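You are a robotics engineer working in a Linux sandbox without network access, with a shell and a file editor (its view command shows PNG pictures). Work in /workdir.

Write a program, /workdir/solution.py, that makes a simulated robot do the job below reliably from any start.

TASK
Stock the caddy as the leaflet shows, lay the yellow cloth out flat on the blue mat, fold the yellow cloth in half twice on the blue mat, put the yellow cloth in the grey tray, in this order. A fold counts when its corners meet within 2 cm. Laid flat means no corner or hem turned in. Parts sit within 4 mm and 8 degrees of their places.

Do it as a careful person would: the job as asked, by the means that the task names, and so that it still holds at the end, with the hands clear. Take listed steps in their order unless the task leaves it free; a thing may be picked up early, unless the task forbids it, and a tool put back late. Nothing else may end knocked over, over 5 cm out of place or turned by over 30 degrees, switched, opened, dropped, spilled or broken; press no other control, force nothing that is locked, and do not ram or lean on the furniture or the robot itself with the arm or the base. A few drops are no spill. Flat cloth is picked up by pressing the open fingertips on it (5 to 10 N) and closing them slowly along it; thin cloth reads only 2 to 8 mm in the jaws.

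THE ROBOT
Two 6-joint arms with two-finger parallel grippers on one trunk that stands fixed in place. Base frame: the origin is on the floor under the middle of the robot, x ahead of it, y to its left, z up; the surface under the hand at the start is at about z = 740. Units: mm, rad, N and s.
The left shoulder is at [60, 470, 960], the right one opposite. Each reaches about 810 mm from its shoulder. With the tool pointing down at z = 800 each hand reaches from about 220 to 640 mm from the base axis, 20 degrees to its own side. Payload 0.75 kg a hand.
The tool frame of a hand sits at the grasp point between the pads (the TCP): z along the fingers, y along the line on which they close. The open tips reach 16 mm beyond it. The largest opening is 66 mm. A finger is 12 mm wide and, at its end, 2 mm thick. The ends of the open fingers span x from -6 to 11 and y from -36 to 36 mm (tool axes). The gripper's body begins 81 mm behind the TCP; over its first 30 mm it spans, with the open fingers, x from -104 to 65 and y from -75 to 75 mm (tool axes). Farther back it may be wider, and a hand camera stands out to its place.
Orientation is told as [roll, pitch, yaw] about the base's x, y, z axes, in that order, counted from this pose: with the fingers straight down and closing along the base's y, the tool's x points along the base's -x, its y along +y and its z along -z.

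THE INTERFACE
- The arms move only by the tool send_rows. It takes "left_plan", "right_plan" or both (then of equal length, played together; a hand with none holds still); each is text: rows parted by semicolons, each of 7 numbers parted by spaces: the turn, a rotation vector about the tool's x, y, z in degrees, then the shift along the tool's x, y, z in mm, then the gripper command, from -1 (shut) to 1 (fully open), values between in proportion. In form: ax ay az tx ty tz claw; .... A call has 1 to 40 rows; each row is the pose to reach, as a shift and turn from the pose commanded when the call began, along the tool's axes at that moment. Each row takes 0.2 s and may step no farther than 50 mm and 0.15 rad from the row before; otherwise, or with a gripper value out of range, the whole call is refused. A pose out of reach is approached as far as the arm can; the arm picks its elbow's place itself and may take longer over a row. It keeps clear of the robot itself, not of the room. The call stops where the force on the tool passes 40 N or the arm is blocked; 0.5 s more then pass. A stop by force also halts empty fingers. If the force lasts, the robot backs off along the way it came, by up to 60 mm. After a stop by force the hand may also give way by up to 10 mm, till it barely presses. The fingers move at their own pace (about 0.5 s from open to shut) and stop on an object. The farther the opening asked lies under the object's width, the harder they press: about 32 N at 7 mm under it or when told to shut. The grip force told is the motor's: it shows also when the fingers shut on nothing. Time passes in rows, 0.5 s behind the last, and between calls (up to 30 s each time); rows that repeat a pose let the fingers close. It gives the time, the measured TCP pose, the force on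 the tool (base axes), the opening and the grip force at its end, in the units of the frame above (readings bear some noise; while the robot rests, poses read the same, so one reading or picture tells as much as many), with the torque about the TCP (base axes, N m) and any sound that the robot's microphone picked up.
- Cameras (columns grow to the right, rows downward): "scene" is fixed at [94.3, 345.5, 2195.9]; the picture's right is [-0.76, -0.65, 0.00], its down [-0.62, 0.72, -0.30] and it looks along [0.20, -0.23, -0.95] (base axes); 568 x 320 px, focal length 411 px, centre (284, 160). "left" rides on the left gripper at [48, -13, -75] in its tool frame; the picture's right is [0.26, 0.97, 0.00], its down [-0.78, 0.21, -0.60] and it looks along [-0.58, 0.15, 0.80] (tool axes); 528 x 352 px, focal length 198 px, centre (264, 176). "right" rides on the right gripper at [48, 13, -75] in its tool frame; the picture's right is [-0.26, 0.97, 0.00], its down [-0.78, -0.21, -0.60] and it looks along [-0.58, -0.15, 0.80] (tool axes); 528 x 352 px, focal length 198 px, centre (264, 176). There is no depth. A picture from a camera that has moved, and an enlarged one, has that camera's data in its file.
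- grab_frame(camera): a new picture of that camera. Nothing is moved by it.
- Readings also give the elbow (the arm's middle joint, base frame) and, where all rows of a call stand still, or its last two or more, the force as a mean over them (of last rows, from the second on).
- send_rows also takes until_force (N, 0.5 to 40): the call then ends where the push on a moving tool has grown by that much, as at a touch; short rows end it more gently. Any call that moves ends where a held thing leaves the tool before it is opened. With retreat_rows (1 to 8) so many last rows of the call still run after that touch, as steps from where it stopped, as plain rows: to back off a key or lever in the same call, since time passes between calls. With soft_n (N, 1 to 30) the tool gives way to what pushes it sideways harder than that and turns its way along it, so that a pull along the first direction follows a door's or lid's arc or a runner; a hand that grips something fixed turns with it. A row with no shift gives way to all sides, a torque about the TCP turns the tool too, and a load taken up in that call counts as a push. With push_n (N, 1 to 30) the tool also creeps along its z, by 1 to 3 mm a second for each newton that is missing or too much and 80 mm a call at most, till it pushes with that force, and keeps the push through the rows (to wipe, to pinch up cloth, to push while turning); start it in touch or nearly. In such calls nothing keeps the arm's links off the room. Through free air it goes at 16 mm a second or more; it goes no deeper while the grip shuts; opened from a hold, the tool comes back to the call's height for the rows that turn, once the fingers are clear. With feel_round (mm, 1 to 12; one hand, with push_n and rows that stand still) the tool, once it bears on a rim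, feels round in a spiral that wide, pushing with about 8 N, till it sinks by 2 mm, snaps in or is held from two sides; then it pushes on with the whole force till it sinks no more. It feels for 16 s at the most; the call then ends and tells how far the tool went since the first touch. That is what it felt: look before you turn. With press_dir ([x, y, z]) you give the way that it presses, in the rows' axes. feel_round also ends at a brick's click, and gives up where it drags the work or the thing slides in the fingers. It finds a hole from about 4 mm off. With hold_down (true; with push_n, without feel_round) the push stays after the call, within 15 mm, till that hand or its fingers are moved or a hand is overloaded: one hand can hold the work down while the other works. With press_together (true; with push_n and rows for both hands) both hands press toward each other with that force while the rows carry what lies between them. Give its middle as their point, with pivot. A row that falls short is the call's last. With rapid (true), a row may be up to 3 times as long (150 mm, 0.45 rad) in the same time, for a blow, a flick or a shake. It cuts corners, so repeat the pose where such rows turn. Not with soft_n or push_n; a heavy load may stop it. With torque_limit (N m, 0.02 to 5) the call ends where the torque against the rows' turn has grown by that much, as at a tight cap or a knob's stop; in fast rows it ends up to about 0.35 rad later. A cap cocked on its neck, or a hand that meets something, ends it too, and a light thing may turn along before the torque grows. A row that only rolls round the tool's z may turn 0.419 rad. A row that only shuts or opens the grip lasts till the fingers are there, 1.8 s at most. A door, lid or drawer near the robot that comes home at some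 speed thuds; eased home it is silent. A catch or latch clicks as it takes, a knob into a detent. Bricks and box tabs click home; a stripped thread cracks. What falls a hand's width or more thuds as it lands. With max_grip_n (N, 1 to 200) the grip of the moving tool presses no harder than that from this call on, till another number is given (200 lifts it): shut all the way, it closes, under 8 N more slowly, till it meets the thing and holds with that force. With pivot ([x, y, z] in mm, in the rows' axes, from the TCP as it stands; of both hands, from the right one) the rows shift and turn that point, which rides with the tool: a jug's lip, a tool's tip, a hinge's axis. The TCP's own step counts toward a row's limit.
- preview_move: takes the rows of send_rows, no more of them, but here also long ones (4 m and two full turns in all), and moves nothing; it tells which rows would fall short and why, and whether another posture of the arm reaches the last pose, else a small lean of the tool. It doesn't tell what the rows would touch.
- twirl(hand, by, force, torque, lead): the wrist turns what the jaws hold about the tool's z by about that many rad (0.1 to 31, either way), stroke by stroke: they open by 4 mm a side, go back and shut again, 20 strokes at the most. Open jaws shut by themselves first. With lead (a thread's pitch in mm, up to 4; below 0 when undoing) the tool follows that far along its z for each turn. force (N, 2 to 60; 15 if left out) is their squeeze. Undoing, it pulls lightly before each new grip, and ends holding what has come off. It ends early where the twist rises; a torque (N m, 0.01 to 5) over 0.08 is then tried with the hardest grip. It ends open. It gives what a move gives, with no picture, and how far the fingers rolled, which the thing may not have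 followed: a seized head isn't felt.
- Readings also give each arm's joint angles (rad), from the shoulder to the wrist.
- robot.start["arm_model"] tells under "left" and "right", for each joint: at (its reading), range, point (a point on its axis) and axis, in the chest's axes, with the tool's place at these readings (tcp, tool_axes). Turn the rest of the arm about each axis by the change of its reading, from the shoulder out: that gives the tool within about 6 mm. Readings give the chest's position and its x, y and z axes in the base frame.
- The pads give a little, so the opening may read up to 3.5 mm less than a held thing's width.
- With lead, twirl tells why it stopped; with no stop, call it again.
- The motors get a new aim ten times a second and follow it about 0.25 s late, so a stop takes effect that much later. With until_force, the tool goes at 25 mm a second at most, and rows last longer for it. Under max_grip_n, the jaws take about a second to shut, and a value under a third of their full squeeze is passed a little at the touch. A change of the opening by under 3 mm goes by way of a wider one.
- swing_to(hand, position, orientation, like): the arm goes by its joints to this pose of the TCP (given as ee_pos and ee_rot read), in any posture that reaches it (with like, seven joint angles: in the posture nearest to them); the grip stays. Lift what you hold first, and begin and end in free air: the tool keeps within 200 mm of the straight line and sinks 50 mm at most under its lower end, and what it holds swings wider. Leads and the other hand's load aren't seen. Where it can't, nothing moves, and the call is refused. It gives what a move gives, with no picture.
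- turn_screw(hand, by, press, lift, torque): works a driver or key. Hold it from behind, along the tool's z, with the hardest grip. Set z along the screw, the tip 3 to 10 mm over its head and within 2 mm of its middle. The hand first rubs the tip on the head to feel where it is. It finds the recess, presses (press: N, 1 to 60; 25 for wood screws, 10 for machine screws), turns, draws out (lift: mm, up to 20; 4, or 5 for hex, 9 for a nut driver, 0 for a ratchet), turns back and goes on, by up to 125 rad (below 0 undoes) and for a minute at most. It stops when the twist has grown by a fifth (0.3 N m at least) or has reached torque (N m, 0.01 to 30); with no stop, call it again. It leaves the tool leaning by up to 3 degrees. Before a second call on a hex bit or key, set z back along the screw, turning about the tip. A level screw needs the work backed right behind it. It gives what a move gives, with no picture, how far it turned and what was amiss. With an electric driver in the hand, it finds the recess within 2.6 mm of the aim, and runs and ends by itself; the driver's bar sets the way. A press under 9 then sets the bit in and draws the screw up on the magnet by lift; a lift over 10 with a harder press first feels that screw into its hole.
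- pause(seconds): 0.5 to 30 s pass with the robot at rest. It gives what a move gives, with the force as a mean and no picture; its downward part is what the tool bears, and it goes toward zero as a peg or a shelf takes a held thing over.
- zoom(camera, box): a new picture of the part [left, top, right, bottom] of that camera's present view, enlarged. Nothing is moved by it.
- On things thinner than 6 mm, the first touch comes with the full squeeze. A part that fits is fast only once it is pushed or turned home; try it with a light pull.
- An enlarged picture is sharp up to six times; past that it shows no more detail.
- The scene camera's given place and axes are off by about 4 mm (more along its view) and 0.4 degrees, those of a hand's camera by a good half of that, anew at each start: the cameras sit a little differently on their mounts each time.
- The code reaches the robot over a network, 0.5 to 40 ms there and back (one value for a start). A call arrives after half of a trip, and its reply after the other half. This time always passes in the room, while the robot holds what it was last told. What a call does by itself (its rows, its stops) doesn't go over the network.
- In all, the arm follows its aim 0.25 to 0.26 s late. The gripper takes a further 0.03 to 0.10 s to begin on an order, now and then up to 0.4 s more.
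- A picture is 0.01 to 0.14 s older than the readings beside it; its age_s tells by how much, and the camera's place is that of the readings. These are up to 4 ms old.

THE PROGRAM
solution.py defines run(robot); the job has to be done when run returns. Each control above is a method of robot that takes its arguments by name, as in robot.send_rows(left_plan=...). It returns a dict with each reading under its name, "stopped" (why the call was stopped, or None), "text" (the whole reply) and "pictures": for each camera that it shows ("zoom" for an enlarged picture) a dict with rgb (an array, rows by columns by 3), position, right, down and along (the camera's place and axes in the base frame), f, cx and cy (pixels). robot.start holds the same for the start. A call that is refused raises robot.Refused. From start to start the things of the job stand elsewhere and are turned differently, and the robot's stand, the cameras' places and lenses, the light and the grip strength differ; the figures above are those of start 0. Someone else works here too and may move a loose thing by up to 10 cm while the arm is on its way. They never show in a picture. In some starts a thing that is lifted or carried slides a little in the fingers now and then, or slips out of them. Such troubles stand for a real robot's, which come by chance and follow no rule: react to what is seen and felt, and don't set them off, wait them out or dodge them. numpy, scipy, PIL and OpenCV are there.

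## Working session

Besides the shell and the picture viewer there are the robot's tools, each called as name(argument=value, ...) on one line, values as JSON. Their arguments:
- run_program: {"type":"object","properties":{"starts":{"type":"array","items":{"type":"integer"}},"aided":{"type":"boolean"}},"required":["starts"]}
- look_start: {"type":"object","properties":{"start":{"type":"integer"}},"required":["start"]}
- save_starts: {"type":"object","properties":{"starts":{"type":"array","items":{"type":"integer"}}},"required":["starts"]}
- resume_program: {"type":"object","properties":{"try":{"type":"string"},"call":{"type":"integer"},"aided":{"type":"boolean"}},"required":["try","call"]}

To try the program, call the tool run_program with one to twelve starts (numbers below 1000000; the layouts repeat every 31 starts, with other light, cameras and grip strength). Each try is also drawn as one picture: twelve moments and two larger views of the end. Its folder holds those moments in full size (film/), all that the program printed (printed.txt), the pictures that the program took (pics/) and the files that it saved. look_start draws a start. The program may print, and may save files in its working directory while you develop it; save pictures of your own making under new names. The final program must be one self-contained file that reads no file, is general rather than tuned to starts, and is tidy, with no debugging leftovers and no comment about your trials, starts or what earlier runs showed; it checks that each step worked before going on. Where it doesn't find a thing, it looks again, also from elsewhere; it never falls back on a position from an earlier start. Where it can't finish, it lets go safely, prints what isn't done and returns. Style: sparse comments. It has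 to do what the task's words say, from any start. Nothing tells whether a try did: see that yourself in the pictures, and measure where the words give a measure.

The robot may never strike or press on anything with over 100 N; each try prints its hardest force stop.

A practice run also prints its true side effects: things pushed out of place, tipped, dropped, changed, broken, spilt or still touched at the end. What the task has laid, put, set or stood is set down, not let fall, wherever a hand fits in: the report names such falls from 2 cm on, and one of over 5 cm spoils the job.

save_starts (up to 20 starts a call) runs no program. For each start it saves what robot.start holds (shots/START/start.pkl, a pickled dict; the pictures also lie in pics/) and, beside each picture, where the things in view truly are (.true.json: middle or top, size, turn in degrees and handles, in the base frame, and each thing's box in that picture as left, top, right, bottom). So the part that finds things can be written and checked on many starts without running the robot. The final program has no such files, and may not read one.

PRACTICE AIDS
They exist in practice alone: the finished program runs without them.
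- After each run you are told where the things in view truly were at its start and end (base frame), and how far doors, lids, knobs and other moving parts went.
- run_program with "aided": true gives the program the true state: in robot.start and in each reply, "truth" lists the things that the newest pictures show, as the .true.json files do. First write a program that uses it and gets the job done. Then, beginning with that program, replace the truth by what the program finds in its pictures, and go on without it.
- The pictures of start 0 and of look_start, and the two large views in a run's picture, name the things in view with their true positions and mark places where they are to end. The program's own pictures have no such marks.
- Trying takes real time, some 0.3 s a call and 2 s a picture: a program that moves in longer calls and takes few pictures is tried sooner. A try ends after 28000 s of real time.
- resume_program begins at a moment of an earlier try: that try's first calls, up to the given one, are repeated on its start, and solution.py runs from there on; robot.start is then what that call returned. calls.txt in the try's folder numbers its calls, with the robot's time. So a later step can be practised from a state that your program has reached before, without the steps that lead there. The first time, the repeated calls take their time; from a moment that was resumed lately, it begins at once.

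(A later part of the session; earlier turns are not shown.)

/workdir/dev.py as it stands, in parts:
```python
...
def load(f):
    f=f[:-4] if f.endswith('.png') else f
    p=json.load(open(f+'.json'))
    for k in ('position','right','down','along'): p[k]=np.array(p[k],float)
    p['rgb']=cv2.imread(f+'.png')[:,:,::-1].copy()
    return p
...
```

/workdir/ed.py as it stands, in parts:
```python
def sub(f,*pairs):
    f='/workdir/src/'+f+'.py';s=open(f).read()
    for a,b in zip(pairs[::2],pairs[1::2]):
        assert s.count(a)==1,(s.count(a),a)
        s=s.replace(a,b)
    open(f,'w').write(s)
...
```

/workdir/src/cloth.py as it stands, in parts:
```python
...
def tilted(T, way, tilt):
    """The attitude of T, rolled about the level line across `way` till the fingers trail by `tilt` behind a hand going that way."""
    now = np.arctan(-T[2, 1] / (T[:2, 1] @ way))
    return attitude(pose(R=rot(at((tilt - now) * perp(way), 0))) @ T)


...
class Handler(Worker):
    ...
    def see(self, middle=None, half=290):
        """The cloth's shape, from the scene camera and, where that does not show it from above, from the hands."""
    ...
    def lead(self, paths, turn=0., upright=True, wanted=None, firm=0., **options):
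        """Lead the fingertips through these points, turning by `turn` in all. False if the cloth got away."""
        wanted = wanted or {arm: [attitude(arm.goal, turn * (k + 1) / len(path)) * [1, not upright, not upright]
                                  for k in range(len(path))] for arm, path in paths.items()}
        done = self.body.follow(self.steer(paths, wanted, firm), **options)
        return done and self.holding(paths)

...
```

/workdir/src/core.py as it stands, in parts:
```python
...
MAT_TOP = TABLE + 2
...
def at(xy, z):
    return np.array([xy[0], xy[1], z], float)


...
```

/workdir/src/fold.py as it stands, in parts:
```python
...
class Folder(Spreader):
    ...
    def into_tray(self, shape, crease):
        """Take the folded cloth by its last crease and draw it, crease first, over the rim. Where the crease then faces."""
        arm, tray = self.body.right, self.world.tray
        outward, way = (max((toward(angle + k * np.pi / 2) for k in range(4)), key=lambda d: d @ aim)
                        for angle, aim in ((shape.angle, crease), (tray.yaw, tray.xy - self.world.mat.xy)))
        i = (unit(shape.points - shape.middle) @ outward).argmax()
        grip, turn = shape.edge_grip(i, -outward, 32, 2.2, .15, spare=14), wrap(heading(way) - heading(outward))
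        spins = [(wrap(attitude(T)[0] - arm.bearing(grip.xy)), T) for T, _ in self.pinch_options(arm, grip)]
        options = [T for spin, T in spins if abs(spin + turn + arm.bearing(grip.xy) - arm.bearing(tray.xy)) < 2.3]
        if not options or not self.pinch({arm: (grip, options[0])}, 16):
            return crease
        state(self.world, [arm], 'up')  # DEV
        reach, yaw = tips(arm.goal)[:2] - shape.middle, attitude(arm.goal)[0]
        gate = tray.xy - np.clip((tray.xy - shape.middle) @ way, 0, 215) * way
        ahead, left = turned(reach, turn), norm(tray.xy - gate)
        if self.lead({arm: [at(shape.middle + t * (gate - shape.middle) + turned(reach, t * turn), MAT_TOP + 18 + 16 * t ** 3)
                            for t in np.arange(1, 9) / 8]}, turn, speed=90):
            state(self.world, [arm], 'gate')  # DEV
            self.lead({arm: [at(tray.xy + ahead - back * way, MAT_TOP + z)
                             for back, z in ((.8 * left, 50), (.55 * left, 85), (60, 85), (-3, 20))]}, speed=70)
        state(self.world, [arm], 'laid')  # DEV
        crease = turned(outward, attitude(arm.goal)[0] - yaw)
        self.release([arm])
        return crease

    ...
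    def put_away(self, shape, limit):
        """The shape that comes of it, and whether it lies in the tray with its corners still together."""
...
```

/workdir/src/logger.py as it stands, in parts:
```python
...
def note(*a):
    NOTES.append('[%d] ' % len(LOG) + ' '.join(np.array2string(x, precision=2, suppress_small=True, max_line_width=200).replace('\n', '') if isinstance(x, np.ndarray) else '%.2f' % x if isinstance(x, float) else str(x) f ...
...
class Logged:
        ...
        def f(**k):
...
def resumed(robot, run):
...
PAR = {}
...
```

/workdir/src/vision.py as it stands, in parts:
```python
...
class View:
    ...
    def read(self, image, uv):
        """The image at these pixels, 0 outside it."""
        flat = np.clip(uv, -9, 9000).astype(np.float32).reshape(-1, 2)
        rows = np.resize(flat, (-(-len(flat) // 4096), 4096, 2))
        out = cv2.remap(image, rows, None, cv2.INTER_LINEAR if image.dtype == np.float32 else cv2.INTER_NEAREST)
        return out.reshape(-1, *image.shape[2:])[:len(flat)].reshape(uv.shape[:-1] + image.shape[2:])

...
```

```bash
cd /workdir && cat src/cloth.py | tail -c +28900; cat src/stock.py
```

```text
E / 2 - 28)
        along = perp(toward(angle))
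        if self.hoist(dict.fromkeys(plan, at([self.centre[0] + 15, end[1]], MAT_TOP + SIDE + 60)), wrap(heading(along) - heading(chord))):
            span = self.stretch(most)
            length = np.interp(span, [150, 250, 370], [SIDE + 25, SIDE - 14, .75 * SIDE]) if most else SIDE - 28
            first = mat.xy[0] - 205 if way[0] > 0 else min(mat.xy[0] + 160, 600)
            ends = {arm: end + s * along * span / 2 for arm, s in zip(self.arms, (1, -1))}
            self.held = list(ends.values())
            if self.holding(plan):
                self.shake(plan)
                if self.lay(ends, way, length, np.clip(abs(end[0] - first) - length + 47, 45, 130)) and not most:
                    self.unhook(plan, way, 2) if overturn else self.settle(plan, way)

    def moves(self, shape, weights):
        """What is worth lifting, the most promising first: a hem, a long chord or a single tip, and its outline points."""
        rated, share, vertices = [], shape.area / SIDE ** 2, shape.vertices()
        fresh = {i: weights['held'] if any(norm(shape.point(i) - p) < 60 for p in self.held) else 1 for i in vertices}
        for i, j in itertools.permutations(vertices, 2):
            span = norm(shape.point(i) - shape.point(j))
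            if share > .36:
                rated.append((shape.hem_likeness(i, j) * fresh[i] * fresh[j], 'hem', [i, j]))
            if i < j and span > 240 and share < .72:
                rated.append((.1 * span / 400, 'chord', [i, j]))
        for i in vertices:
            merit = 300 + norm(shape.point(i) - shape.middle) - shape.angles(25)[i]
            rated.append((merit * fresh[i] / (8e3 if share < .72 else 8e4), 'tip', [i]))
        rated.sort(key=lambda move: -move[0] * weights[move[1]])
        note('moves', [(round(float(r[0]), 2), r[1], int(norm(shape.point(r[2][0]) - shape.point(r[2][-1])))) for r in rated[:3]], list(weights.values()))
        return [move[1:] for move in rated]

    def next_move(self, shape, weights, misses):
        extra, wide, moves = min(5 * misses, 12), shape.area > .72 * SIDE ** 2, self.moves(shape, weights)
        for kind, points in moves[misses // 2:] + moves:
            if kind == 'hem' and wide:
                plan = self.plan_pinch(shape.hem_grips(*points, extra))
            else:
                plan = self.plan_pinch([shape.corner_grip(i, extra + 3 * (kind == 'tip')) for i in points])
            if plan:
                inward = perp(np.subtract(*shape.point(points[::-1]))) if kind == 'hem' else None
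                return kind, plan, (0 if wide else 1.35 * SIDE, inward)
        for xy in np.linspace(shape.quad, shape.points.mean(0)[None], 6)[1:].reshape(-1, 2):
            plan = shape.covers(xy) and self.plan_pinch([Grip(shape, xy, [toward(shape.angle), perp(toward(shape.angle))], 36 + 2 * extra)])
            if plan:
                return 'tip', plan, (0, None)
        raise Failed('the hands cannot get at the cloth')

    def slide(self, shape, turn, goal):
        """Press the open fingertips on the cloth's middle, and push and turn it over the mat."""
        shares, options = np.linspace(0, 1, 3 + int(max(abs(turn) / .1, norm(goal - shape.middle) / 10))), []
        for arm, yaw in itertools.product(self.arms, shape.angle + np.arange(4) * np.pi / 2):
            way, cost = [], 0
            for t in shares:
                grip = Grip(shape, shape.middle + t * (goal - shape.middle), [], OPEN)
                for lean in sorted(np.arange(-.6, .61, .04), key=abs):
                    T = self.touching(grip, yaw + t * turn, lean)
                    if arm.reaches(T) and arm.joints(T)[4] > .4 and self.room(arm, T, OPEN) > 18:
                        way.append(T)
                        cost = max(cost, 3 * abs(lean) + abs(wrap(yaw + turn / 2 - arm.bearing(goal))) ** 2 / 8)
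                        break
            if len(way) == len(shares):
                options.append((cost - np.ptp(shape.points @ perp(toward(yaw))) / 300, arm, way))
        for _, arm, way in sorted(options, key=lambda option: option[0])[:1]:
            self.travel_all({arm: shifted(way[0], 35 * UP)}, opening=OPEN)
            self.body.correct(arm)
            self.body.move(arm, shifted(way[0], 6 * UP), speed=60)
            self.body.press({arm: [(shifted(T, 2 * UP), 7, OPEN) for T in way[:1] * 2 + way + way[-1:]]})
            note('slid', arm.side, arm.force, tips(arm.tool) - tips(arm.goal))
            self.body.move(arm, arm.within_reach(shifted(arm.goal, 45 * UP)), speed=90)
        return self.see()

    def bring(self, shape, middle, angle):
        """Slide the cloth to this place, unless it is there."""
        for _ in range(3):
            turn = wrap(angle - shape.angle, np.pi / 2)
            if abs(turn) < .13 and norm(shape.middle - middle) < 25 and self.world.mat.beyond(shape.quad).max() < 0:
                break
            shape = self.slide(shape, turn, middle)
        return shape

    def smooth_corners(self, shape):
        blunt = [k for k in range(4) if shape.recess(k) > 7]
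        for k in blunt:
            self.stroke(shape, shape.corner(k), unit(shape.corner(k) - shape.middle), max(40, 2 * shape.recess(k) + 14))
        return self.see() if blunt else shape

    def flatten(self, shape):
        best, misses, near_flat, lays = 0, 0, 0, 0
        for _ in range(PAR['rounds']):
            tell_flaw(self, shape)  # DEV
            limit = min(9 + near_flat, 14)
            if shape.rucks() < limit + 5:
                shape = self.bring(shape, self.centre, self.angle)
                before = shape  # DEV
                shape = self.smooth_corners(shape)
                if shape is not before: note('DO', 'stroke'); tell_flaw(self, shape)  # DEV
                if shape.flaw() < limit + 1 and self.world.mat.beyond(shape.quad).max() < 4:
                    return shape
            if not .65 * best < shape.area < min(1.1 * best, .75 * SIDE ** 2):
                best, weights = shape.area, dict(hem=1., chord=1., tip=1.)
            overturn = lays % 2 == 1
            weights['held'] = 1 if overturn else .45 if lays else .7
            kind, plan, how = self.next_move(shape, weights, misses)
            if not self.pinch(plan, 60 if misses else 22):
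                misses += 1
            else:
                wide = kind == 'hem' and not how[0]
                note('DO', kind + ('F' * int(overturn) if wide else 'n' * (kind == 'hem')))
                misses, near_flat = 0, near_flat + (shape.rucks() < 25)
                weights[kind] *= .3
                if kind == 'tip':
                    best = 0
                    self.trail(plan)
                else:
                    self.spread(plan, *how, wide and overturn)
                lays = lays + 1 if wide else 0
                self.put_down(plan)
            shape = self.see()
        raise Failed('the cloth could not be laid flat')


# ---------------------------------------------------------------- stocking the caddy

class Slipped(Exception):
    pass


class Stocker(Worker):
    SPINS = np.radians(np.arange(-165, 166, 15))

    def __init__(self, body, world):
        super().__init__(body, world)
        self.arm, self.caddy = body.left, world.caddy

    def best(self, options, gap, ignore):
        """Of these (tool pose, pose to come from, cost), the one within reach that leaves the hand most room."""
        arm, chosen, merit = self.arm, None, -np.inf
        for T, before, cost in sorted(options, key=lambda o: o[2]):
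            if 15 - cost > merit and arm.reaches(T) and arm.reaches(before):
                cost += 12 * max(0, .7 - arm.joints(T)[4])
                room = min(self.room(arm, blend(T, before, t), gap, ignore) for t in (0, .5, 1))
                room = min(room, 15, np.vstack(arm.shape(T, gap, 0))[:, 2].min() - TABLE)
                if room > 1 and room - cost > merit:
                    chosen, merit = T, room - cost
        note('best', ignore[0].name, merit)
        return chosen

    def grasp_for(self, part, gap, back, *ignore):
        p = apply(part.pose, part.grip_at * UP)
        for spins, leans in ((self.SPINS, np.arange(-.9, 1.25, .1)), (np.arange(-.8, .8, .04), np.arange(.6, 1.4, .03))):
            poses = [(leaning(p, self.arm.bearing(p) + spin, lean), 2 * abs(spin) + 9 * abs(lean))
                     for spin in spins for lean in leans if lean * np.cos(spin) > -.35]
            T = self.best([(T, drawn_back(T, back), cost) for T, cost in poses], gap, [part, *ignore])
            if T is not None:
                return T

    def clear_way_to(self, part, gap, back):
        nearer = [p for p in self.world.parts if not p.stocked and norm(p.xy - part.xy) < 230
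                  and norm(p.xy - self.arm.shoulder[:2]) < norm(part.xy - self.arm.shoulder[:2])]
        if not nearer:
            raise Failed('the hand cannot get at the %s' % part.name)
        other = min(nearer, key=lambda p: (self.grasp_for(part, gap, back, p) is None, norm(p.xy - part.xy)))
        if self.pick(other):
            self.stand_aside(other, part.xy)

    def pick(self, part):
        """Take the standing part. False if it was not where it had been seen, or not caught."""
        arm, body, world = self.arm, self.body, self.world
        gap, back = min(OPEN, 2 * part.radius + 22), part.height - part.grip_at + TIP + 18
        T = self.grasp_for(part, gap, back)
        if T is None:
            self.clear_way_to(part, gap, back)
            return False
        self.travel(arm, drawn_back(T, back), opening=OPEN)
        self.refresh([world.look(arm.side), self.overview()])
        if norm(part.xy - T[:2, 3]) > 12:
            return False
        world.loosen(part.slot, [3, 3, 0, 0, 0, 0])
        if not world.fit(world.zoom(arm.side, apply(part.pose, part.hull(10))), part, .4):
            self.seek(part)
            return False
        T = pose(apply(part.pose, part.grip_at * UP), T[:3, :3])
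        body.move(arm, drawn_back(T, back - 14), opening=gap, speed=70)
        for z in (12, 0):
            body.correct(arm)
            body.move(arm, drawn_back(T, z), speed=90)
            note('down', arm.tool[:3, 3] - arm.goal[:3, 3], arm.force)
            if arm.tool[2, 3] - T[2, 3] > z + 9:
                body.move(arm, drawn_back(T, back))
                return False
        body.jaws([arm], 2 * part.radius + 5)
        body.jaws([arm], 0)
        note('closed', arm.gap)
        if abs(arm.gap - 2 * part.radius + 1.5) > 6:
            body.jaws([arm], gap)
            body.move(arm, drawn_back(T, back))
            return False
        world.put(part, inv(arm.tool) @ part.pose, [1.5, 1.5, 1, .03, .03, 1e-4], arm)
        body.move(arm, shifted(T, 25 * UP), speed=70, rest=1)
        return self.check_hold(part) or self.set_down(part, part.xy)

    def check_hold(self, part):
        """See how the part lies in the fingers. False if it has slid too far to be put into its hole."""
        world, held = self.world, part.local()
        if not self.arm.grips:
            raise Slipped
        world.loosen(part.slot, [1, 1, 1.5, .02, .02, 0])
        if not world.fit(world.zoom(self.arm.side, apply(part.pose, part.hull(14)[:24])), part, .83):
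            guesses = [pose(R=rot(0, swing, 0)) @ drawn_back(held, slide)
                       for swing in (0, -.25, .25) for slide in (0, 7, 14, 21, 28, 36)]
            note('GLOBAL', world.fit_best(world.look(self.arm.side), part, guesses, [3, 3, 3, .05, .05, 1e-4]))
        note('hold', (inv(held) @ part.local())[:3, 3], np.degrees(rotvec((inv(held) @ part.local())[:3, :3])), self.arm.gap)
        return inv(part.local())[2, 3] < part.grip_at + 14

    def standing_at(self, part, foot, like):
        """The tool pose nearest to `like` that holds the part upright with its foot there."""
        axis = (like @ part.local())[:3, 2]
        R = rot(unit(np.cross(axis, UP)) * np.arccos(np.clip(axis[2], -1, 1))) @ like[:3, :3]
        return pose(foot - R @ part.local()[:3, 3], R)

    def release_for(self, part, foot):
        arm = self.arm
        turn = arm.bearing(foot) - heading(arm.tool[:, 1]) + np.pi / 2
        poses = [(self.standing_at(part, foot, pose(R=rot(0, 0, turn + spin)) @ arm.tool), 2 * abs(spin))
                 for spin in self.SPINS]
        return self.best([(T, shifted(T, 55 * UP), cost) for T, cost in poses], min(OPEN, 2 * part.radius + 10), [part])

    def let_go(self, part):
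        arm, body = self.arm, self.body
        self.world.put(part, pose(part.pose[:3, 3]))
        body.jaws([arm], min(OPEN, 2 * part.radius + 10))
        body.move(arm, shifted(arm.goal, (part.pose[2, 3] + part.height + 18 - tips(arm.goal)[2]) * UP), speed=90)
        body.jaws([arm], OPEN)

    def set_down(self, part, xy):
        arm, foot = self.arm, at(xy, self.world.ground(xy))
        self.body.move(arm, self.standing_at(part, foot + 9 * UP, arm.goal), speed=50)
        self.body.correct(arm)
        self.body.move(arm, self.standing_at(part, foot - 2 * UP, arm.goal), speed=30)
        self.let_go(part)

    def stand_aside(self, part, away_from=(0, 0)):
        """Set the part down on a free spot within easy reach, to take it anew."""
        arm, world = self.arm, self.world
        spots = [np.array([x, y]) for x in range(290, 600, 30) for y in range(0, 580, 30)
                 if norm(np.subtract((x, y), away_from)) > 240]
        for xy in sorted(spots, key=lambda s: norm(s - part.xy)):
            foot = at(xy, world.ground(xy))
            if 300 < norm(xy - arm.shoulder[:2]) < 540 and world.clearance(foot + part.hull()) > 45 \
                    and len({world.ground(xy + d[:2] * (part.radius + 6)) for d in ring(8)}) == 1:
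                T = self.release_for(part, foot)
                if T is not None:
                    self.travel(arm, shifted(T, 25 * UP), speed=170)
                    self.check_hold(part)
                    return self.set_down(part, xy)
        raise Failed('there is no room to set the %s down' % part.name)

    def sight_caddy(self, part):
        """Measure the caddy from the hand. False if it had to be looked for."""
        world, caddy = self.world, self.caddy
        view = world.look(self.arm.side)
        world.loosen(caddy.slot, [2, 2, .3, .002, .002, .015])
        found = world.fit(view, caddy, .5) is not False
        if not found and not self.locate(caddy, [view, self.overview()], caddy.xy):
            self.seek(caddy)
        self.refresh([view], part)
        return found

    def insert(self, part):
        """Put the held part into its hole. True if it was let go there."""
        arm, body, caddy = self.arm, self.body, self.caddy
        depth = caddy.height - caddy.FLOOR
        T = self.release_for(part, caddy.seat(part))
        if T is None or T[2, 2] > -.85:
            return self.stand_aside(part)

        def lower(height, aside=(0, 0), **options):
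            body.move(arm, *(self.standing_at(part, caddy.seat(part) + at(d, height), T)
                             for d in np.reshape(aside, (-1, 2))), **options)
            if not arm.grips:
                raise Slipped
            note('lower', height, part.pose[:3, 3] - caddy.seat(part), np.degrees(part.pose[:2, 2]), arm.force, arm.way)
            return part.pose[:3, 3] - caddy.seat(part)

        self.travel(arm, shifted(T, (depth + 60) * UP), speed=170)
        if not self.check_hold(part):
            return self.stand_aside(part)
        if not self.sight_caddy(part):
            return False
        lower(depth + 18, speed=90, rest=1)
        body.correct(arm)
        if not (self.check_hold(part) and self.sight_caddy(part)):
            return False
        for height, share in ((11, .8), (7, .6), (3.5, .5)):
            if lower(depth + height, speed=30)[2] > depth + height + 7:
                return False
            body.correct(arm, share=share)
        miss = lower(depth - 7, speed=25)
        for reach in (1.2, 2.5):
            if miss[2] > depth - 3.5:
                miss = lower(depth - 7, np.vstack([ring(8)[:, :2] * reach, (0, 0)]), speed=30)
        if miss[2] > depth - 3.5:
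            lower(depth + 25, speed=60)
            return False
        miss = lower(-2, speed=45)
        if miss[2] > 2:
            miss = lower(-4, np.vstack([ring(6)[:, :2] * 1.2, (0, 0)]), speed=30)
        self.let_go(part)
        return True

    def sits(self, part):
        """Whether the hand camera shows the part down in its hole."""
        world, caddy = self.world, self.caddy
        self.sight_caddy(part)
        if norm(part.xy - caddy.seat(part)[:2]) > 15:
            return False
        world.put(part, pose(caddy.seat(part)), [.5, .5, 6, .02, .02, 1e-4])
        view = world.zoom(self.arm.side, apply(part.pose, part.hull(12)))
        fitted = world.fit(view, part, .35)
        note('sits', part.pose[:3, 3] - caddy.seat(part))
        return fitted and norm(part.pose[:3, 3] - caddy.seat(part)) < 4

    def empty_hands(self):
        for part in self.world.parts:
            if part.holder:
                self.stand_aside(part)

    def stock(self, part):
        for _ in range(10):
            try:
                if (part.holder or self.pick(part)) and self.insert(part) and self.sits(part):
                    part.stocked = True
                    return
            except Slipped:
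                note('SLIPPED', self.body.reply['text'][:300])
                self.world.put(part, None)
                self.body.jaws([self.arm], OPEN)
                self.seek(part)
        raise Failed('the %s did not go into the caddy' % part.name)
```

```bash
cd /workdir && cat src/logger.py src/exp30.py ops.sh ed.py build.sh; cat fa.py
```

```text
import pickle as _pk, time as _tm, traceback as _tb
LOG = []
NOTES = []
def note(*a):
    NOTES.append('[%d] ' % len(LOG) + ' '.join(np.array2string(x, precision=2, suppress_small=True, max_line_width=200).replace('\n', '') if isinstance(x, np.ndarray) else '%.2f' % x if isinstance(x, float) else str(x) for x in a))
def keep(**k):
    if LOG: LOG[-1].setdefault('extra', {}).update(k)
class Logged:
    def __init__(s, r):
        s._r = r; s.start = r.start; s.Refused = r.Refused
    def __getattr__(s, n):
        def f(**k):
            t = _tm.time()
            if LOG and LOG[-1]['reply'].get('time_s', 0) > PAR.get('tmax', 1e9) and n == 'zoom': raise TimeoutError
            try:
                a = getattr(s._r, n)(**k)
            except s.Refused as e:
                LOG.append(dict(call=n, args=k, reply={'refused': str(e)}, real=0)); raise
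            LOG.append(dict(call=n, args=k, reply={x: y for x, y in a.items() if x != 'pictures'}, real=_tm.time() - t))
            return a
        return f
def logged(main):
    def run(robot):
        t = _tm.time()
        _pk.dump({k: v for k, v in robot.start.items() if k != 'pictures'}, open('start.pkl', 'wb'))
        try:
            main(Logged(robot))
        except Exception:
            note(_tb.format_exc()); print(_tb.format_exc().split('\n')[-2])
        note('real', _tm.time() - t, 'cpu', _tm.process_time())
        _pk.dump(LOG, open('log.pkl', 'wb')); open('notes.txt', 'w').write('\n'.join(NOTES) + '\n')
    return run
def snap(view, world, tag):
    im = np.clip(view.rgb, 0, 255).astype(np.uint8)
    im[view.classes == 0] = im[view.classes == 0] // 2 + np.uint8([70, 0, 70])
    for (x, y), g in zip(*world.debug): cv2.circle(im, (int(x * 16), int(y * 16)), 20, (0, 255, 0) if g else (255, 0, 0), -1, cv2.LINE_AA, 4)
    SNAPS.append((len(LOG), tag, im))
    if len(SNAPS) > 300: SNAPS.pop(0)
SNAPS = []
SHOWN = []
def show(k, s, outline=False):
    im = np.clip(s.rgb, 0, 255).astype(np.uint8).copy()
    c = [t for t in LOG[-1]['reply'].get('truth', []) if t['name'] == 'yellow cloth']
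    if c:
        C = np.array(c[0]['own_corners']); m = [t for r in [k.body.robot.start] + [l['reply'] for l in LOG[:12]] for t in r.get('truth', []) if t['name'] == 'blue mat']
        C[:, :2] += k.world.mat.xy - m[0]['top'][:2]; s.true = C
        if not outline: note('cloth', C.astype(int), c[0]['lies_open'], c[0]['top_z'], 'area', s.area ** .5, norm(C - np.roll(C, 1, 0)).astype(int))
        for j, p in enumerate(C): cv2.circle(im, tuple(int(v) for v in p[:2] - s.origin), 5, [(255, 0, 0), (0, 255, 0), (255, 0, 255), (0, 255, 255)][j], 1)
    if outline and s.found: cv2.polylines(im, [np.int32(s.points - s.origin)], True, (255, 255, 255))
    im = np.ascontiguousarray(im.transpose(1, 0, 2)[::-1, ::-1, ::-1])
    cv2.putText(im, str(len(LOG)), (40, 60), 0, .7, (255, 255, 255), 2)
    cv2.imwrite('top_%03d.png' % len(LOG), im)
def dump(w, name='world.pkl'):
    _pk.dump((w.x, w.P, [(t.base, t.stocked) for t in w.things], w.gains), open(name, 'wb'))
def resumed(robot, run):
    import json
    d = '/workdir/runs/' + run; now = robot.start
    robot.start = _pk.load(open(d + '/start.pkl', 'rb'))
    robot.start['pictures'] = {c: dict(json.load(open(f'{d}/pics/000_{c}.json')), rgb=cv2.imread(f'{d}/pics/000_{c}.png')) for c in ('scene', 'left', 'right')}
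    b = Body(robot); w = World(b)
    w.x[:], w.P, B, w.gains = _pk.load(open(d + '/world.pkl', 'rb'))
    for t, x in zip(w.things, B): t.base, t.stocked = x if isinstance(x, tuple) else (x, False)
    b.take(robot.pause(seconds=.5))
    for a in b.arms.values(): b.swing(a, a.tool)
    return b, w, 'left_ee_pos' in now
def closeup(w, a, r=55):
    w.zoom(a.side, tips(a.tool) + ring(8) * r)
    c = [t for t in LOG[-1]['reply'].get('truth', []) if t['name'] == 'yellow cloth']
    if c:
        m = [t for t in w.body.robot.start['truth'] if t['name'] == 'blue mat']
        C = np.array(c[0]['own_corners']) + at(w.mat.xy - m[0]['top'][:2], 0) - tips(a.tool)
        note('corner-tip', a.side, C[norm(C).argmin()].round())
def variant(first):
    import glob, os
    return sum(int(os.path.basename(d)[:3]) >= first for d in glob.glob('/workdir/runs/*') if os.path.exists(d + '/notes.txt'))
def corners(w):
    c = [t for t in LOG[-1]['reply'].get('truth', []) if t['name'] == 'yellow cloth']
    m = [t for r in [w.body.robot.start] + [l['reply'] for l in LOG[:12]] for t in r.get('truth', []) if t['name'] == 'blue mat']
    return np.array(c[0]['own_corners']) + at(w.mat.xy - m[0]['top'][:2], 0) if c else np.zeros((4, 3))
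def state(w,arms,tag): note(tag,'tips',[tips(a.tool).round().astype(int).tolist() for a in arms],'C',corners(w).round().astype(int).tolist())
PAR = {}
def vary(edge=False): PAR.update(mode='A' if edge else str(np.random.choice(list(PAR['modes']))), wing=int(np.random.choice([13, 21])))
def rep(w, s, tag):
    C = corners(w); D = C - np.roll(C, 1, 0)
    note('=====', tag, '3d', norm(D).round(), 'xy', norm(D[:, :2]).round(), 'diag', norm(C[:2] - C[2:]).round(), 'sides', s.sides.round(), 'ang', s.angles(14)[s.ends].round(), 'area', s.area ** .5)
def tell_flaw(f, s): note('flaw', s.rucks(), s.sides.round(), np.array([s.recess(k) for k in range(4)]).round(), 'over', f.world.mat.beyond(s.quad).max(), (s.middle - f.centre).round())
BASE=dict(rounds=1,lag1=10,lag2=12,close=0,pins1=(22,),pins2=(55,22),H=85)
@logged
def run(robot):
    PAR.update(BASE);b,w,_=resumed(robot,'091_start125');f=Folder(b,w);s=f.see()
    s=f.halve(s,False);rep(w,s,'fold1');s=f.turn_strip(s);rep(w,s,'turned');PAR['close']=1
    s=f.halve(s,True);rep(w,s,'fold2')
    c=f.into_tray(s,np.array([-1,0]));s=f.see(w.tray.xy+[0,100]);rep(w,s,'tray');note('in',w.tray.beyond(s.points).max(),s.middle-w.tray.xy)
    f.flatten(s)
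for d in runs/$1_*; do echo -n "${d##*start}: "; grep -h "DO \|===== \|MISSED\|\] gap \|PUT BACK" $d/notes.txt | sed 's/^\[\([0-9]*\)\] ===== flatten.*/\n   @\1/; s/^\[[0-9]*\] //; s/DO //; s/===== turned.*//; s/===== flat .*/FLAT/; s/===== \([a-z0-9]*\) 3d.*xy \[\([^]]*\)\].*/\U\1\E(\2)/; s/MISSED.*/x/; s/gap \([0-9a-z]*\)[.0-9]* \[ *\([0-9]*\)[.0-9]* *\([0-9]*\).*/g\1:\2,\3/; s/\. */ /g; s/  */ /g; s/stroke/s/;s/chord/ch/' | tr '\n' ' ' | sed 's/  */ /g'; echo; done
def sub(f,*pairs):
    f='/workdir/src/'+f+'.py';s=open(f).read()
    for a,b in zip(pairs[::2],pairs[1::2]):
        assert s.count(a)==1,(s.count(a),a)
        s=s.replace(a,b)
    open(f,'w').write(s)
def redef(f,name,new):
    """replace the def/class that begins with `name` (with its indent)"""
    f='/workdir/src/'+f+'.py';L=open(f).read().split('\n')
    k=[i for i,l in enumerate(L) if l.startswith(name)];assert len(k)==1,(name,k)
    i=k[0];ind=len(name)-len(name.lstrip());j=i+1
    while j<len(L) and (not L[j].strip() or len(L[j])-len(L[j].lstrip())>ind): j+=1
    while not L[j-1].strip(): j-=1
    L[i:j]=new.strip('\n').split('\n') if new else []
    open(f,'w').write('\n'.join(L))
#!/bin/bash
cd /workdir; cat src/core.py src/vision.py src/job.py src/stock.py src/cloth.py src/fold.py src/logger.py src/$1.py > solution.py; python3 -m py_compile solution.py; date
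# fa.py NNN [1|2|t]: fold errors in the cloth's frame (along, left, z)
import sys,glob,re,numpy as np
n=np.linalg.norm
def P(v): return '%3d,%3d'%tuple(np.round(v[:2]))
for r in sorted(glob.glob('runs/%s*'%sys.argv[1])):
    raw=open(r+'/notes.txt').read().split('\n');N=[re.sub(r'^\[\d+\] ','',l) for l in raw];name=r.split('start')[1];T=None
    for e,l in enumerate(N):
        if not re.match('===== (fold|tray)',l): continue
        kind=l[6:11].strip();b=max([0]+[i for i in range(e) if N[i].startswith('=====')]);call=raw[e].split(']')[0][1:]
        S=[(l.split(' tips')[0],np.array(eval(l.split('tips')[1].split('C')[0]),float),np.array(eval(l.split(' C ')[1]),float)) for l in N[b:e] if ' tips ' in l]
        F=np.array(re.findall(r'-?\d+',[l for l in N[:e] if l.startswith('cloth')][-1])[:12],float).reshape(4,3)
        U=[k for k,s in enumerate(S) if s[0]=='up']
        if not U: continue
        S=S[U[-1]:];M=[s for s in S if s[0]=='mid']
        if kind!='tray':
            if len(M)<4: continue
            t,C=M[-1][1:];a=(t[0]-t[1])[:2];a/=n(a);R=np.array([[a[1],-a[0],0],[a[0],a[1],0],[0,0,1]]);after=[s[2] for s in S[len(M)+1:]]
        if kind=='fold1':
            T=[n(S[0][2]-p,axis=1).argmin() for p in S[0][1]];B=sorted(set(range(4))-set(T),key=lambda k:-C[k,1])
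            if '1' in sys.argv[2]: print(name,call,'F1',*['| tip '+P(R@(t[j]-C[B[j]]))+' Bmv '+P(R@(C-M[-2][2])[B[j]])+' '+P(R@(F-C)[B[j]])+' T-B '+P(R@(after[0][T[j]]-after[0][B[j]]))+' > '+P(R@(F[T[j]]-F[B[j]]))+' z%2d/%2d'%(F[B[j],2]-742,F[T[j],2]-742) for j in (0,1)])
        elif kind=='fold2':
            if T is None: T,B=[1,2],[0,3]
            K=[T[0],T[1],B[1]];F0=np.array(re.findall(r'-?\d+',[l for l in N[:e] if l.startswith('cloth')][-2])[:12],float).reshape(4,3)
            if '2' in sys.argv[2]: print(name,call,'F2 T2-B2',P(F0[T[1]]-F0[B[1]]),'B2-tip',P(F0[B[1]]-S[0][1][1]),'| tip',P(R@(t[1]-C[B[0]])),'Bmv',P(R@(F-C)[B[0]]),'| go',*[P(R@(after[0][k]-after[0][B[0]])) for k in K[1:]],'| T1 T2 B2',*[P(R@(F[k]-F[B[0]])) for k in K],'z',(F[[B[0]]+K,2]-742).astype(int))
            mid2=F
        elif 't' in sys.argv[2]:
            print(name,call,'tray',*['| '+s[0]+' '+' '.join(P(Q@(s[2][k]-s[2][B[0]])) for k in K) for s,Q in ((('f2',0,mid2),R),(S[0],R),*[(s,np.array([[0,1,0],[-1,0,0],[0,0,1]])) for s in S[1:]+[('end',0,F)]])])
```

```bash
cd /workdir; python3 fa.py 104 2 | cut -c1-200; python3 fa.py 104 t
```

```text
170 320 F2 T2-B2   2, -7 B2-tip -27,-20 | tip -24, 30 Bmv -11, -1 | go   3,  2 -16, 15 | T1 T2 B2   1, -3  19,  0 -10,  0 z [ 1  2  1 10]
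171 318 F2 T2-B2   3,  8 B2-tip -29,-29 | tip -26, 28 Bmv  -7,  5 | go  13,  9  -1,  7 | T1 T2 B2   3, -9  14,  8  11,  6 z [1 2 1 9]
171 478 F2 T2-B2  12,-12 B2-tip -27,-27 | tip -21, 23 Bmv   5, -1 | go   9,-16   2,  9 | T1 T2 B2   5,-16   9,-19   6,  4 z [1 1 1 4]
172 430 F2 T2-B2   1,  5 B2-tip -32,-30 | tip -30, 17 Bmv   1, -6 | go  -4, -5 -10,  0 | T1 T2 B2  -1, -4   5,  2   6,-10 z [ 1  5  5 10]
172 653 F2 T2-B2   2, -5 B2-tip -29,-21 | tip -29, 27 Bmv   3,  0 | go   6,  2  -1, 13 | T1 T2 B2  -2, -1   7,  1   5,  6 z [1 4 3 5]
174 372 F2 T2-B2  -6,  7 B2-tip -20,-38 | tip -29, 12 Bmv   2,  7 | go -11,-13 -28,-25 | T1 T2 B2  -6,-21   3,  1 -30,-31 z [1 5 5 1]
186 368 F2 T2-B2  -4,  4 B2-tip -25,-33 | tip -29, 27 Bmv  -3,  3 | go   8,  7 -16,  4 | T1 T2 B2  -9, -3  12,  6 -12, -6 z [1 5 1 7]
189 321 F2 T2-B2   2, -9 B2-tip -31,-17 | tip -24, 11 Bmv   2, -1 | go  10, -6  -8,  0 | T1 T2 B2 -12,-26  11, -7   3, -3 z [ 1  1  1 12]
189 656 F2 T2-B2   3,  2 B2-tip -27,-29 | tip -27, 20 Bmv  -3, -8 | go -17,  4 -21, -2 | T1 T2 B2  -1, -2  -7,  3 -10, -3 z [ 4  4 21 19]
190 318 F2 T2-B2   4,-12 B2-tip -29,-18 | tip -27, 25 Bmv  -3, -1 | go  -9,  9 -15, 17 | T1 T2 B2   4,  3   1,  5   0, 14 z [ 1  1 18 14]
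191 407 F2 T2-B2   0,-21 B2-tip -26, -9 | tip -24, 30 Bmv  -5,  9 | go -11, 19  -6, 29 | T1 T2 B2   2,  4  11, 14   2, 21 z [ 1  7 16  6]
191 577 F2 T2-B2   1, -4 B2-tip -29,-23 | tip -28, 25 Bmv  -6,  2 | go  10,  3 -10, 16 | T1 T2 B2  -4,  7  10,  4  -1,  8 z [ 1  2  1 12]
192 355 F2 T2-B2   3, -2 B2-tip -26,-30 | tip -28, 22 Bmv  -6,  1 | go  11,  8   1,  4 | T1 T2 B2  -1,-11  11,  8   5,  1 z [ 2 12  3  4]
192 556 F2 T2-B2   3,  5 B2-tip -25,-27 | tip -23, 22 Bmv  -2,  8 | go   0,  2 -17,  0 | T1 T2 B2   4,  3   0, -1  -4, -5 z [ 1  1  4 15]
172 447 tray | f2  -1, -4   5,  2   6,-10 | up  -2, -5   1,  0   3, -7 | gate  -3, -3   1,  0   2, -8 | laid  -4, -3 -12, -2 -16,-14 | end  -4, -3 -11, -2 -15,-14
172 670 tray | f2  -2, -1   7,  1   5,  6 | up  -2, -1   6,  3   2,  6 | gate  -3,  0   6,  0   0,  5 | laid  -1,  0   7,  3  -5,  7 | end  -1,  0   7,  3  -4,  7
190 335 tray | f2   4,  3   1,  5   0, 14 | up   3,  5   0,  5  -1, 14 | gate   5,  4   1,  6   1, 14 | laid   5,  4  -1,  6  -6, 11 | end   5,  4  -1,  6  -6, 11
191 594 tray | f2  -4,  7  10,  4  -1,  8 | up  -4,  7  10,  4  -2,  7 | gate  -3,  7  10,  3 -11, 11 | laid   0,  7  12,  8  -9, 14 | end  -1,  7  12,  8  -9, 13
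192 573 tray | f2   4,  3   0, -1  -4, -5 | up   3,  3   0,  0  -4, -5 | gate   3,  2  -1,  0 -10, -4 | laid   3,  2   0,  0 -19, -9 | end   4,  2   0,  0 -17, -9
```

```bash
cd /workdir && python3 fa.py 104 1 | cut -c1-200; python3 fa.py 103 1
```

```text
170 286 F1 | tip -28,-23 Bmv   0,  0   1, -6 T-B   1, -1 >   3,  2 z 1/ 1 | tip -30, 20 Bmv   0,  0   0, -1 T-B  -1,  0 >   8,  2 z 1/13
171 284 F1 | tip -28,-21 Bmv   0,  1   4, -1 T-B -30, -5 >   7,  3 z 2/11 | tip -26, 24 Bmv   2,  0  -2,  1 T-B -19,  8 >  -7,  3 z 1/14
171 444 F1 | tip -22,-18 Bmv   0,  0   4,  6 T-B  -8,  1 >   7,  1 z 3/15 | tip -27, 27 Bmv   2, -1   2,  1 T-B   3, 11 >  13, 11 z 8/16
172 396 F1 | tip -26,-26 Bmv   0,  0   5, -2 T-B -13, -2 >   2, -2 z 5/15 | tip -29, 25 Bmv   0,  0  -1, -3 T-B -15,  3 >  -5,  1 z11/14
172 619 F1 | tip -33,-28 Bmv   0,  0   1, -5 T-B -13,-13 >  -8,-13 z 1/22 | tip -21, 22 Bmv   0,  0  -2, -5 T-B   4,  2 >   6,  2 z 9/13
174 329 F1 | tip -34,-21 Bmv   0,  0  13, -7 T-B -56,-22 >  15, -6 z 1/11 | tip -29, 26 Bmv   2, -1  -3, -3 T-B -13, -5 >  -8, -4 z 3/12
174 583 F1 | tip -24,-32 Bmv   0,  0   7, -5 T-B  -7,-10 >  18,-19 z 1/ 6 | tip -25, 23 Bmv   2,  0  -1, -7 T-B  -9, -7 > -11, -2 z 9/ 2
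186 334 F1 | tip -29,-23 Bmv   2,  1   2, -2 T-B  -2,-15 >   2,-11 z 4/ 8 | tip -28, 20 Bmv   0,  0   4,  1 T-B  -6, -3 >  -4, -3 z 1/ 9
189 287 F1 | tip -32,-18 Bmv   3,  5   9,  0 T-B -66,  3 >  19, -9 z 5/19 | tip -25, 14 Bmv   1, -1  -2, -5 T-B -15, -2 >  10,  0 z 1/ 8
189 506 F1 | tip -15,-17 Bmv  -4, -1  19, -7 T-B -35,  6 >  17, -6 z14/18 | tip -44, 23 Bmv  16, -2  -3, -8 T-B -54,  0 >   7, -4 z 1/ 3
189 622 F1 | tip -23,-23 Bmv   0,  1  11, -4 T-B  -2, -1 >   3, -4 z12/10 | tip -24, 22 Bmv   1,  0  -1, -4 T-B  -1,  7 >   0,  4 z 1/ 2
190 284 F1 | tip -34,-22 Bmv   4,  0  -4, -1 T-B -20, -1 > -10,  2 z 1/15 | tip -29, 24 Bmv   0, -1  -4,  0 T-B -28, 13 >  11,  3 z 1/ 1
191 355 F1 | tip -34,-17 Bmv   1,  0  -1, -2 T-B -25,  0 > -13,  1 z 3/17 | tip -13, 22 Bmv   0,  0  -3, -1 T-B  14,  4 >  16,  2 z 3/ 2
191 543 F1 | tip -32,-24 Bmv   0,  0   4, -1 T-B -27,-10 > -16, -7 z 1/18 | tip -26, 22 Bmv   0,  0  -1, -5 T-B  -2,  2 >   7,  1 z 1/ 9
192 321 F1 | tip -28,-20 Bmv   0,  0  -1, -1 T-B  -4,  2 >   9, -3 z 2/14 | tip -25, 18 Bmv   0, -1  -2, -5 T-B   1,  2 >   2,  2 z 6/ 6
192 522 F1 | tip -27,-26 Bmv   0,  0  -1,  1 T-B  -2,  5 >  -1,  5 z 1/ 3 | tip -23, 24 Bmv   0,  0  -1,  3 T-B -14,  7 >  -5,  3 z 6/18
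159 316 F1 | tip -31,-26 Bmv   0,  0  -2,  1 T-B  -7,  4 >  -6,  4 z 7/ 5 | tip -31, 34 Bmv   0,  0  -3,  0 T-B -21, 23 >  -4, 16 z 3/16
161 309 F1 | tip -31,-21 Bmv   0,  0  -3, -2 T-B  -1,  5 >   0,  6 z 1/ 9 | tip -32, 21 Bmv   0,  0 -10, -1 T-B  -9,  0 >  -3,  0 z 2/13
161 535 F1 | tip -39,-20 Bmv   6, -2   1, -4 T-B -27,  0 > -27, -2 z 3/ 9 | tip -40, 18 Bmv   6, -3  -4, -1 T-B -27, -2 > -16, -1 z15/12
162 328 F1 | tip -32,-21 Bmv   1,  1   0, -2 T-B -22, -1 > -13,  0 z10/17 | tip -35, 16 Bmv   0,  0  -2, -1 T-B -10, -1 >   0, -2 z 1/11
163 394 F1 | tip -36,-20 Bmv   0,  1  -1, -6 T-B -22,  3 > -10,  3 z 1/12 | tip -31, 18 Bmv   0,  0  -7, -3 T-B -21, -1 >  -5, -2 z 1/16
164 309 F1 | tip -34,-20 Bmv   0,  0  -4,  1 T-B -42, -1 >  -2, -1 z 2/ 8 | tip -33, 22 Bmv   1, -1  -1,  0 T-B -46,  2 >  -5,  3 z 1/13
164 474 F1 | tip -34,-22 Bmv   0,  0   1, -6 T-B -19, -6 > -13, -4 z 6/14 | tip -33, 17 Bmv   0,  0  -4, -4 T-B -13,  1 >   0,  1 z 3/ 4
165 292 F1 | tip -32,-28 Bmv  -3,  0   0, -5 T-B -37,-17 >  15,-10 z 1/ 9 | tip -38, 29 Bmv   9,  1  -4, -4 T-B -15,  5 >  -2,  4 z 3/12
165 474 F1 | tip -34,-22 Bmv   0,  0   2, -3 T-B -15,  0 >  -2, -1 z 4/13 | tip -35, 21 Bmv   0,  0  -3,  3 T-B -12, -3 >  -3, -4 z 1/14
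166 390 F1 | tip -30,-25 Bmv   0,  0  -1, -2 T-B  -3,  1 >   0, -1 z 2/ 3 | tip -30, 14 Bmv   1, -1   2, -4 T-B   6,  7 >  10,  3 z 4/ 1
168 287 F1 | tip -35,-22 Bmv   0,  0 -11, -5 T-B  -2,  6 >   1,  5 z 1/ 3 | tip -21, 16 Bmv   0,  0   0, -1 T-B   9, -1 >  20, -3 z 1/11
168 402 F1 | tip -36,-25 Bmv   0,  0  -2, -2 T-B  -5,-14 >   1, -6 z 1/ 3 | tip -31, 27 Bmv   0,  0   3,  2 T-B -18, 13 >  -5, 12 z 1/18
169 295 F1 | tip -119,-13 Bmv   0,  0  -1,  0 T-B -99, 10 > -87, 16 z-2/ 1 | tip -85, 31 Bmv   0,  0   7,  9 T-B -63,  7 > -58,  8 z 1/11
173 376 F1 | tip -38,-26 Bmv   1,  1  -4, -2 T-B  -8, -4 >  -6, -3 z 1/ 4 | tip -32, 20 Bmv  -1,  0  -3, -3 T-B  -3, -1 >   0,  0 z 7/12
173 543 F1 | tip -36,-21 Bmv   0,  0  -4, -3 T-B -21,  4 > -21,  3 z 1/ 3 | tip -29, 18 Bmv   0,  0  -5, -1 T-B -16,  2 >  -3,  2 z12/12
```

```bash
cd /workdir
python3 - <<'E'
from ed import *
sub('fold','''            self.lead({arm: [at(tray.xy + ahead - back * way, MAT_TOP + z)
                             for back, z in ((.8 * left, 50), (.55 * left, 85), (60, 85), (-3, 20))]}, speed=70)
''','''            track = PAR['track'](left)
            self.lead({arm: [at(tray.xy + ahead - back * way, MAT_TOP + z) for back, z, _ in track]},
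                      wanted={arm: [tilted(arm.goal, way, -tilt) for _, _, tilt in track]}, firm=6, speed=70)
''')
s=open('fa.py').read()
s=s.replace("raw=open(r+'/notes.txt').read().split('\\n');","raw=open(r+'/notes.txt').read().split('\\n');o=[l.split()[2:4] for l in raw if '] FROM' in l]\n    if o: raw=[l for l in open('runs/'+o[0][0]+'/notes.txt').read().split('\\n') if l[:1]=='[' and int(l[1:].split(']')[0])<=int(o[0][1])]+raw\n    ")
open('fa.py','w').write(s)
E
cat > src/exp31.py <<'E'
@logged
def run(robot):
    import json
    PAR.update(close=0,track=lambda left:((.9*left,40,.45),(.75*left,55,.8),(.55*left,75,.8),(55,75,.8),(22,45,.6),(-3,20,0)))
    t=robot.start['time_s']
    for r,c in (('104_start172',430),('104_start192',556),('104_start191',577),('104_start192',355),('104_start171',318)):
        if abs(_pk.load(open('/workdir/runs/%s/log.pkl'%r,'rb'))[c-1]['reply']['time_s']-t)<3: break
    note('FROM',r,c,t)
    b,w,_=resumed(robot,r);f=Folder(b,w);s=f.see()
    f.put_away(s,20)
E
python3 - <<'E'
import pickle
for r,c in (('104_start172',430),('104_start192',556),('104_start191',577),('104_start192',355),('104_start171',318)):
    L=pickle.load(open('/workdir/runs/%s/log.pkl'%r,'rb'));print(L[c-1]['call'],L[c-1]['reply'].get('time_s'),sum(l['real'] for l in L[:c]))
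E
sed -n 428,432p runs/104_start172/calls.txt | cut -c1-100; ./build.sh exp31
```

```text
zoom None 1134.8526010513306
zoom None 1736.485378742218
zoom None 2150.28564119339
zoom None 865.0421102046967
zoom None 831.9585974216461
428 669.9 s send_rows
429 673.7 s send_rows
430 673.7 s zoom
431 680.3 s send_rows
432 680.3 s zoom
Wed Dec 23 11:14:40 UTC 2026
```

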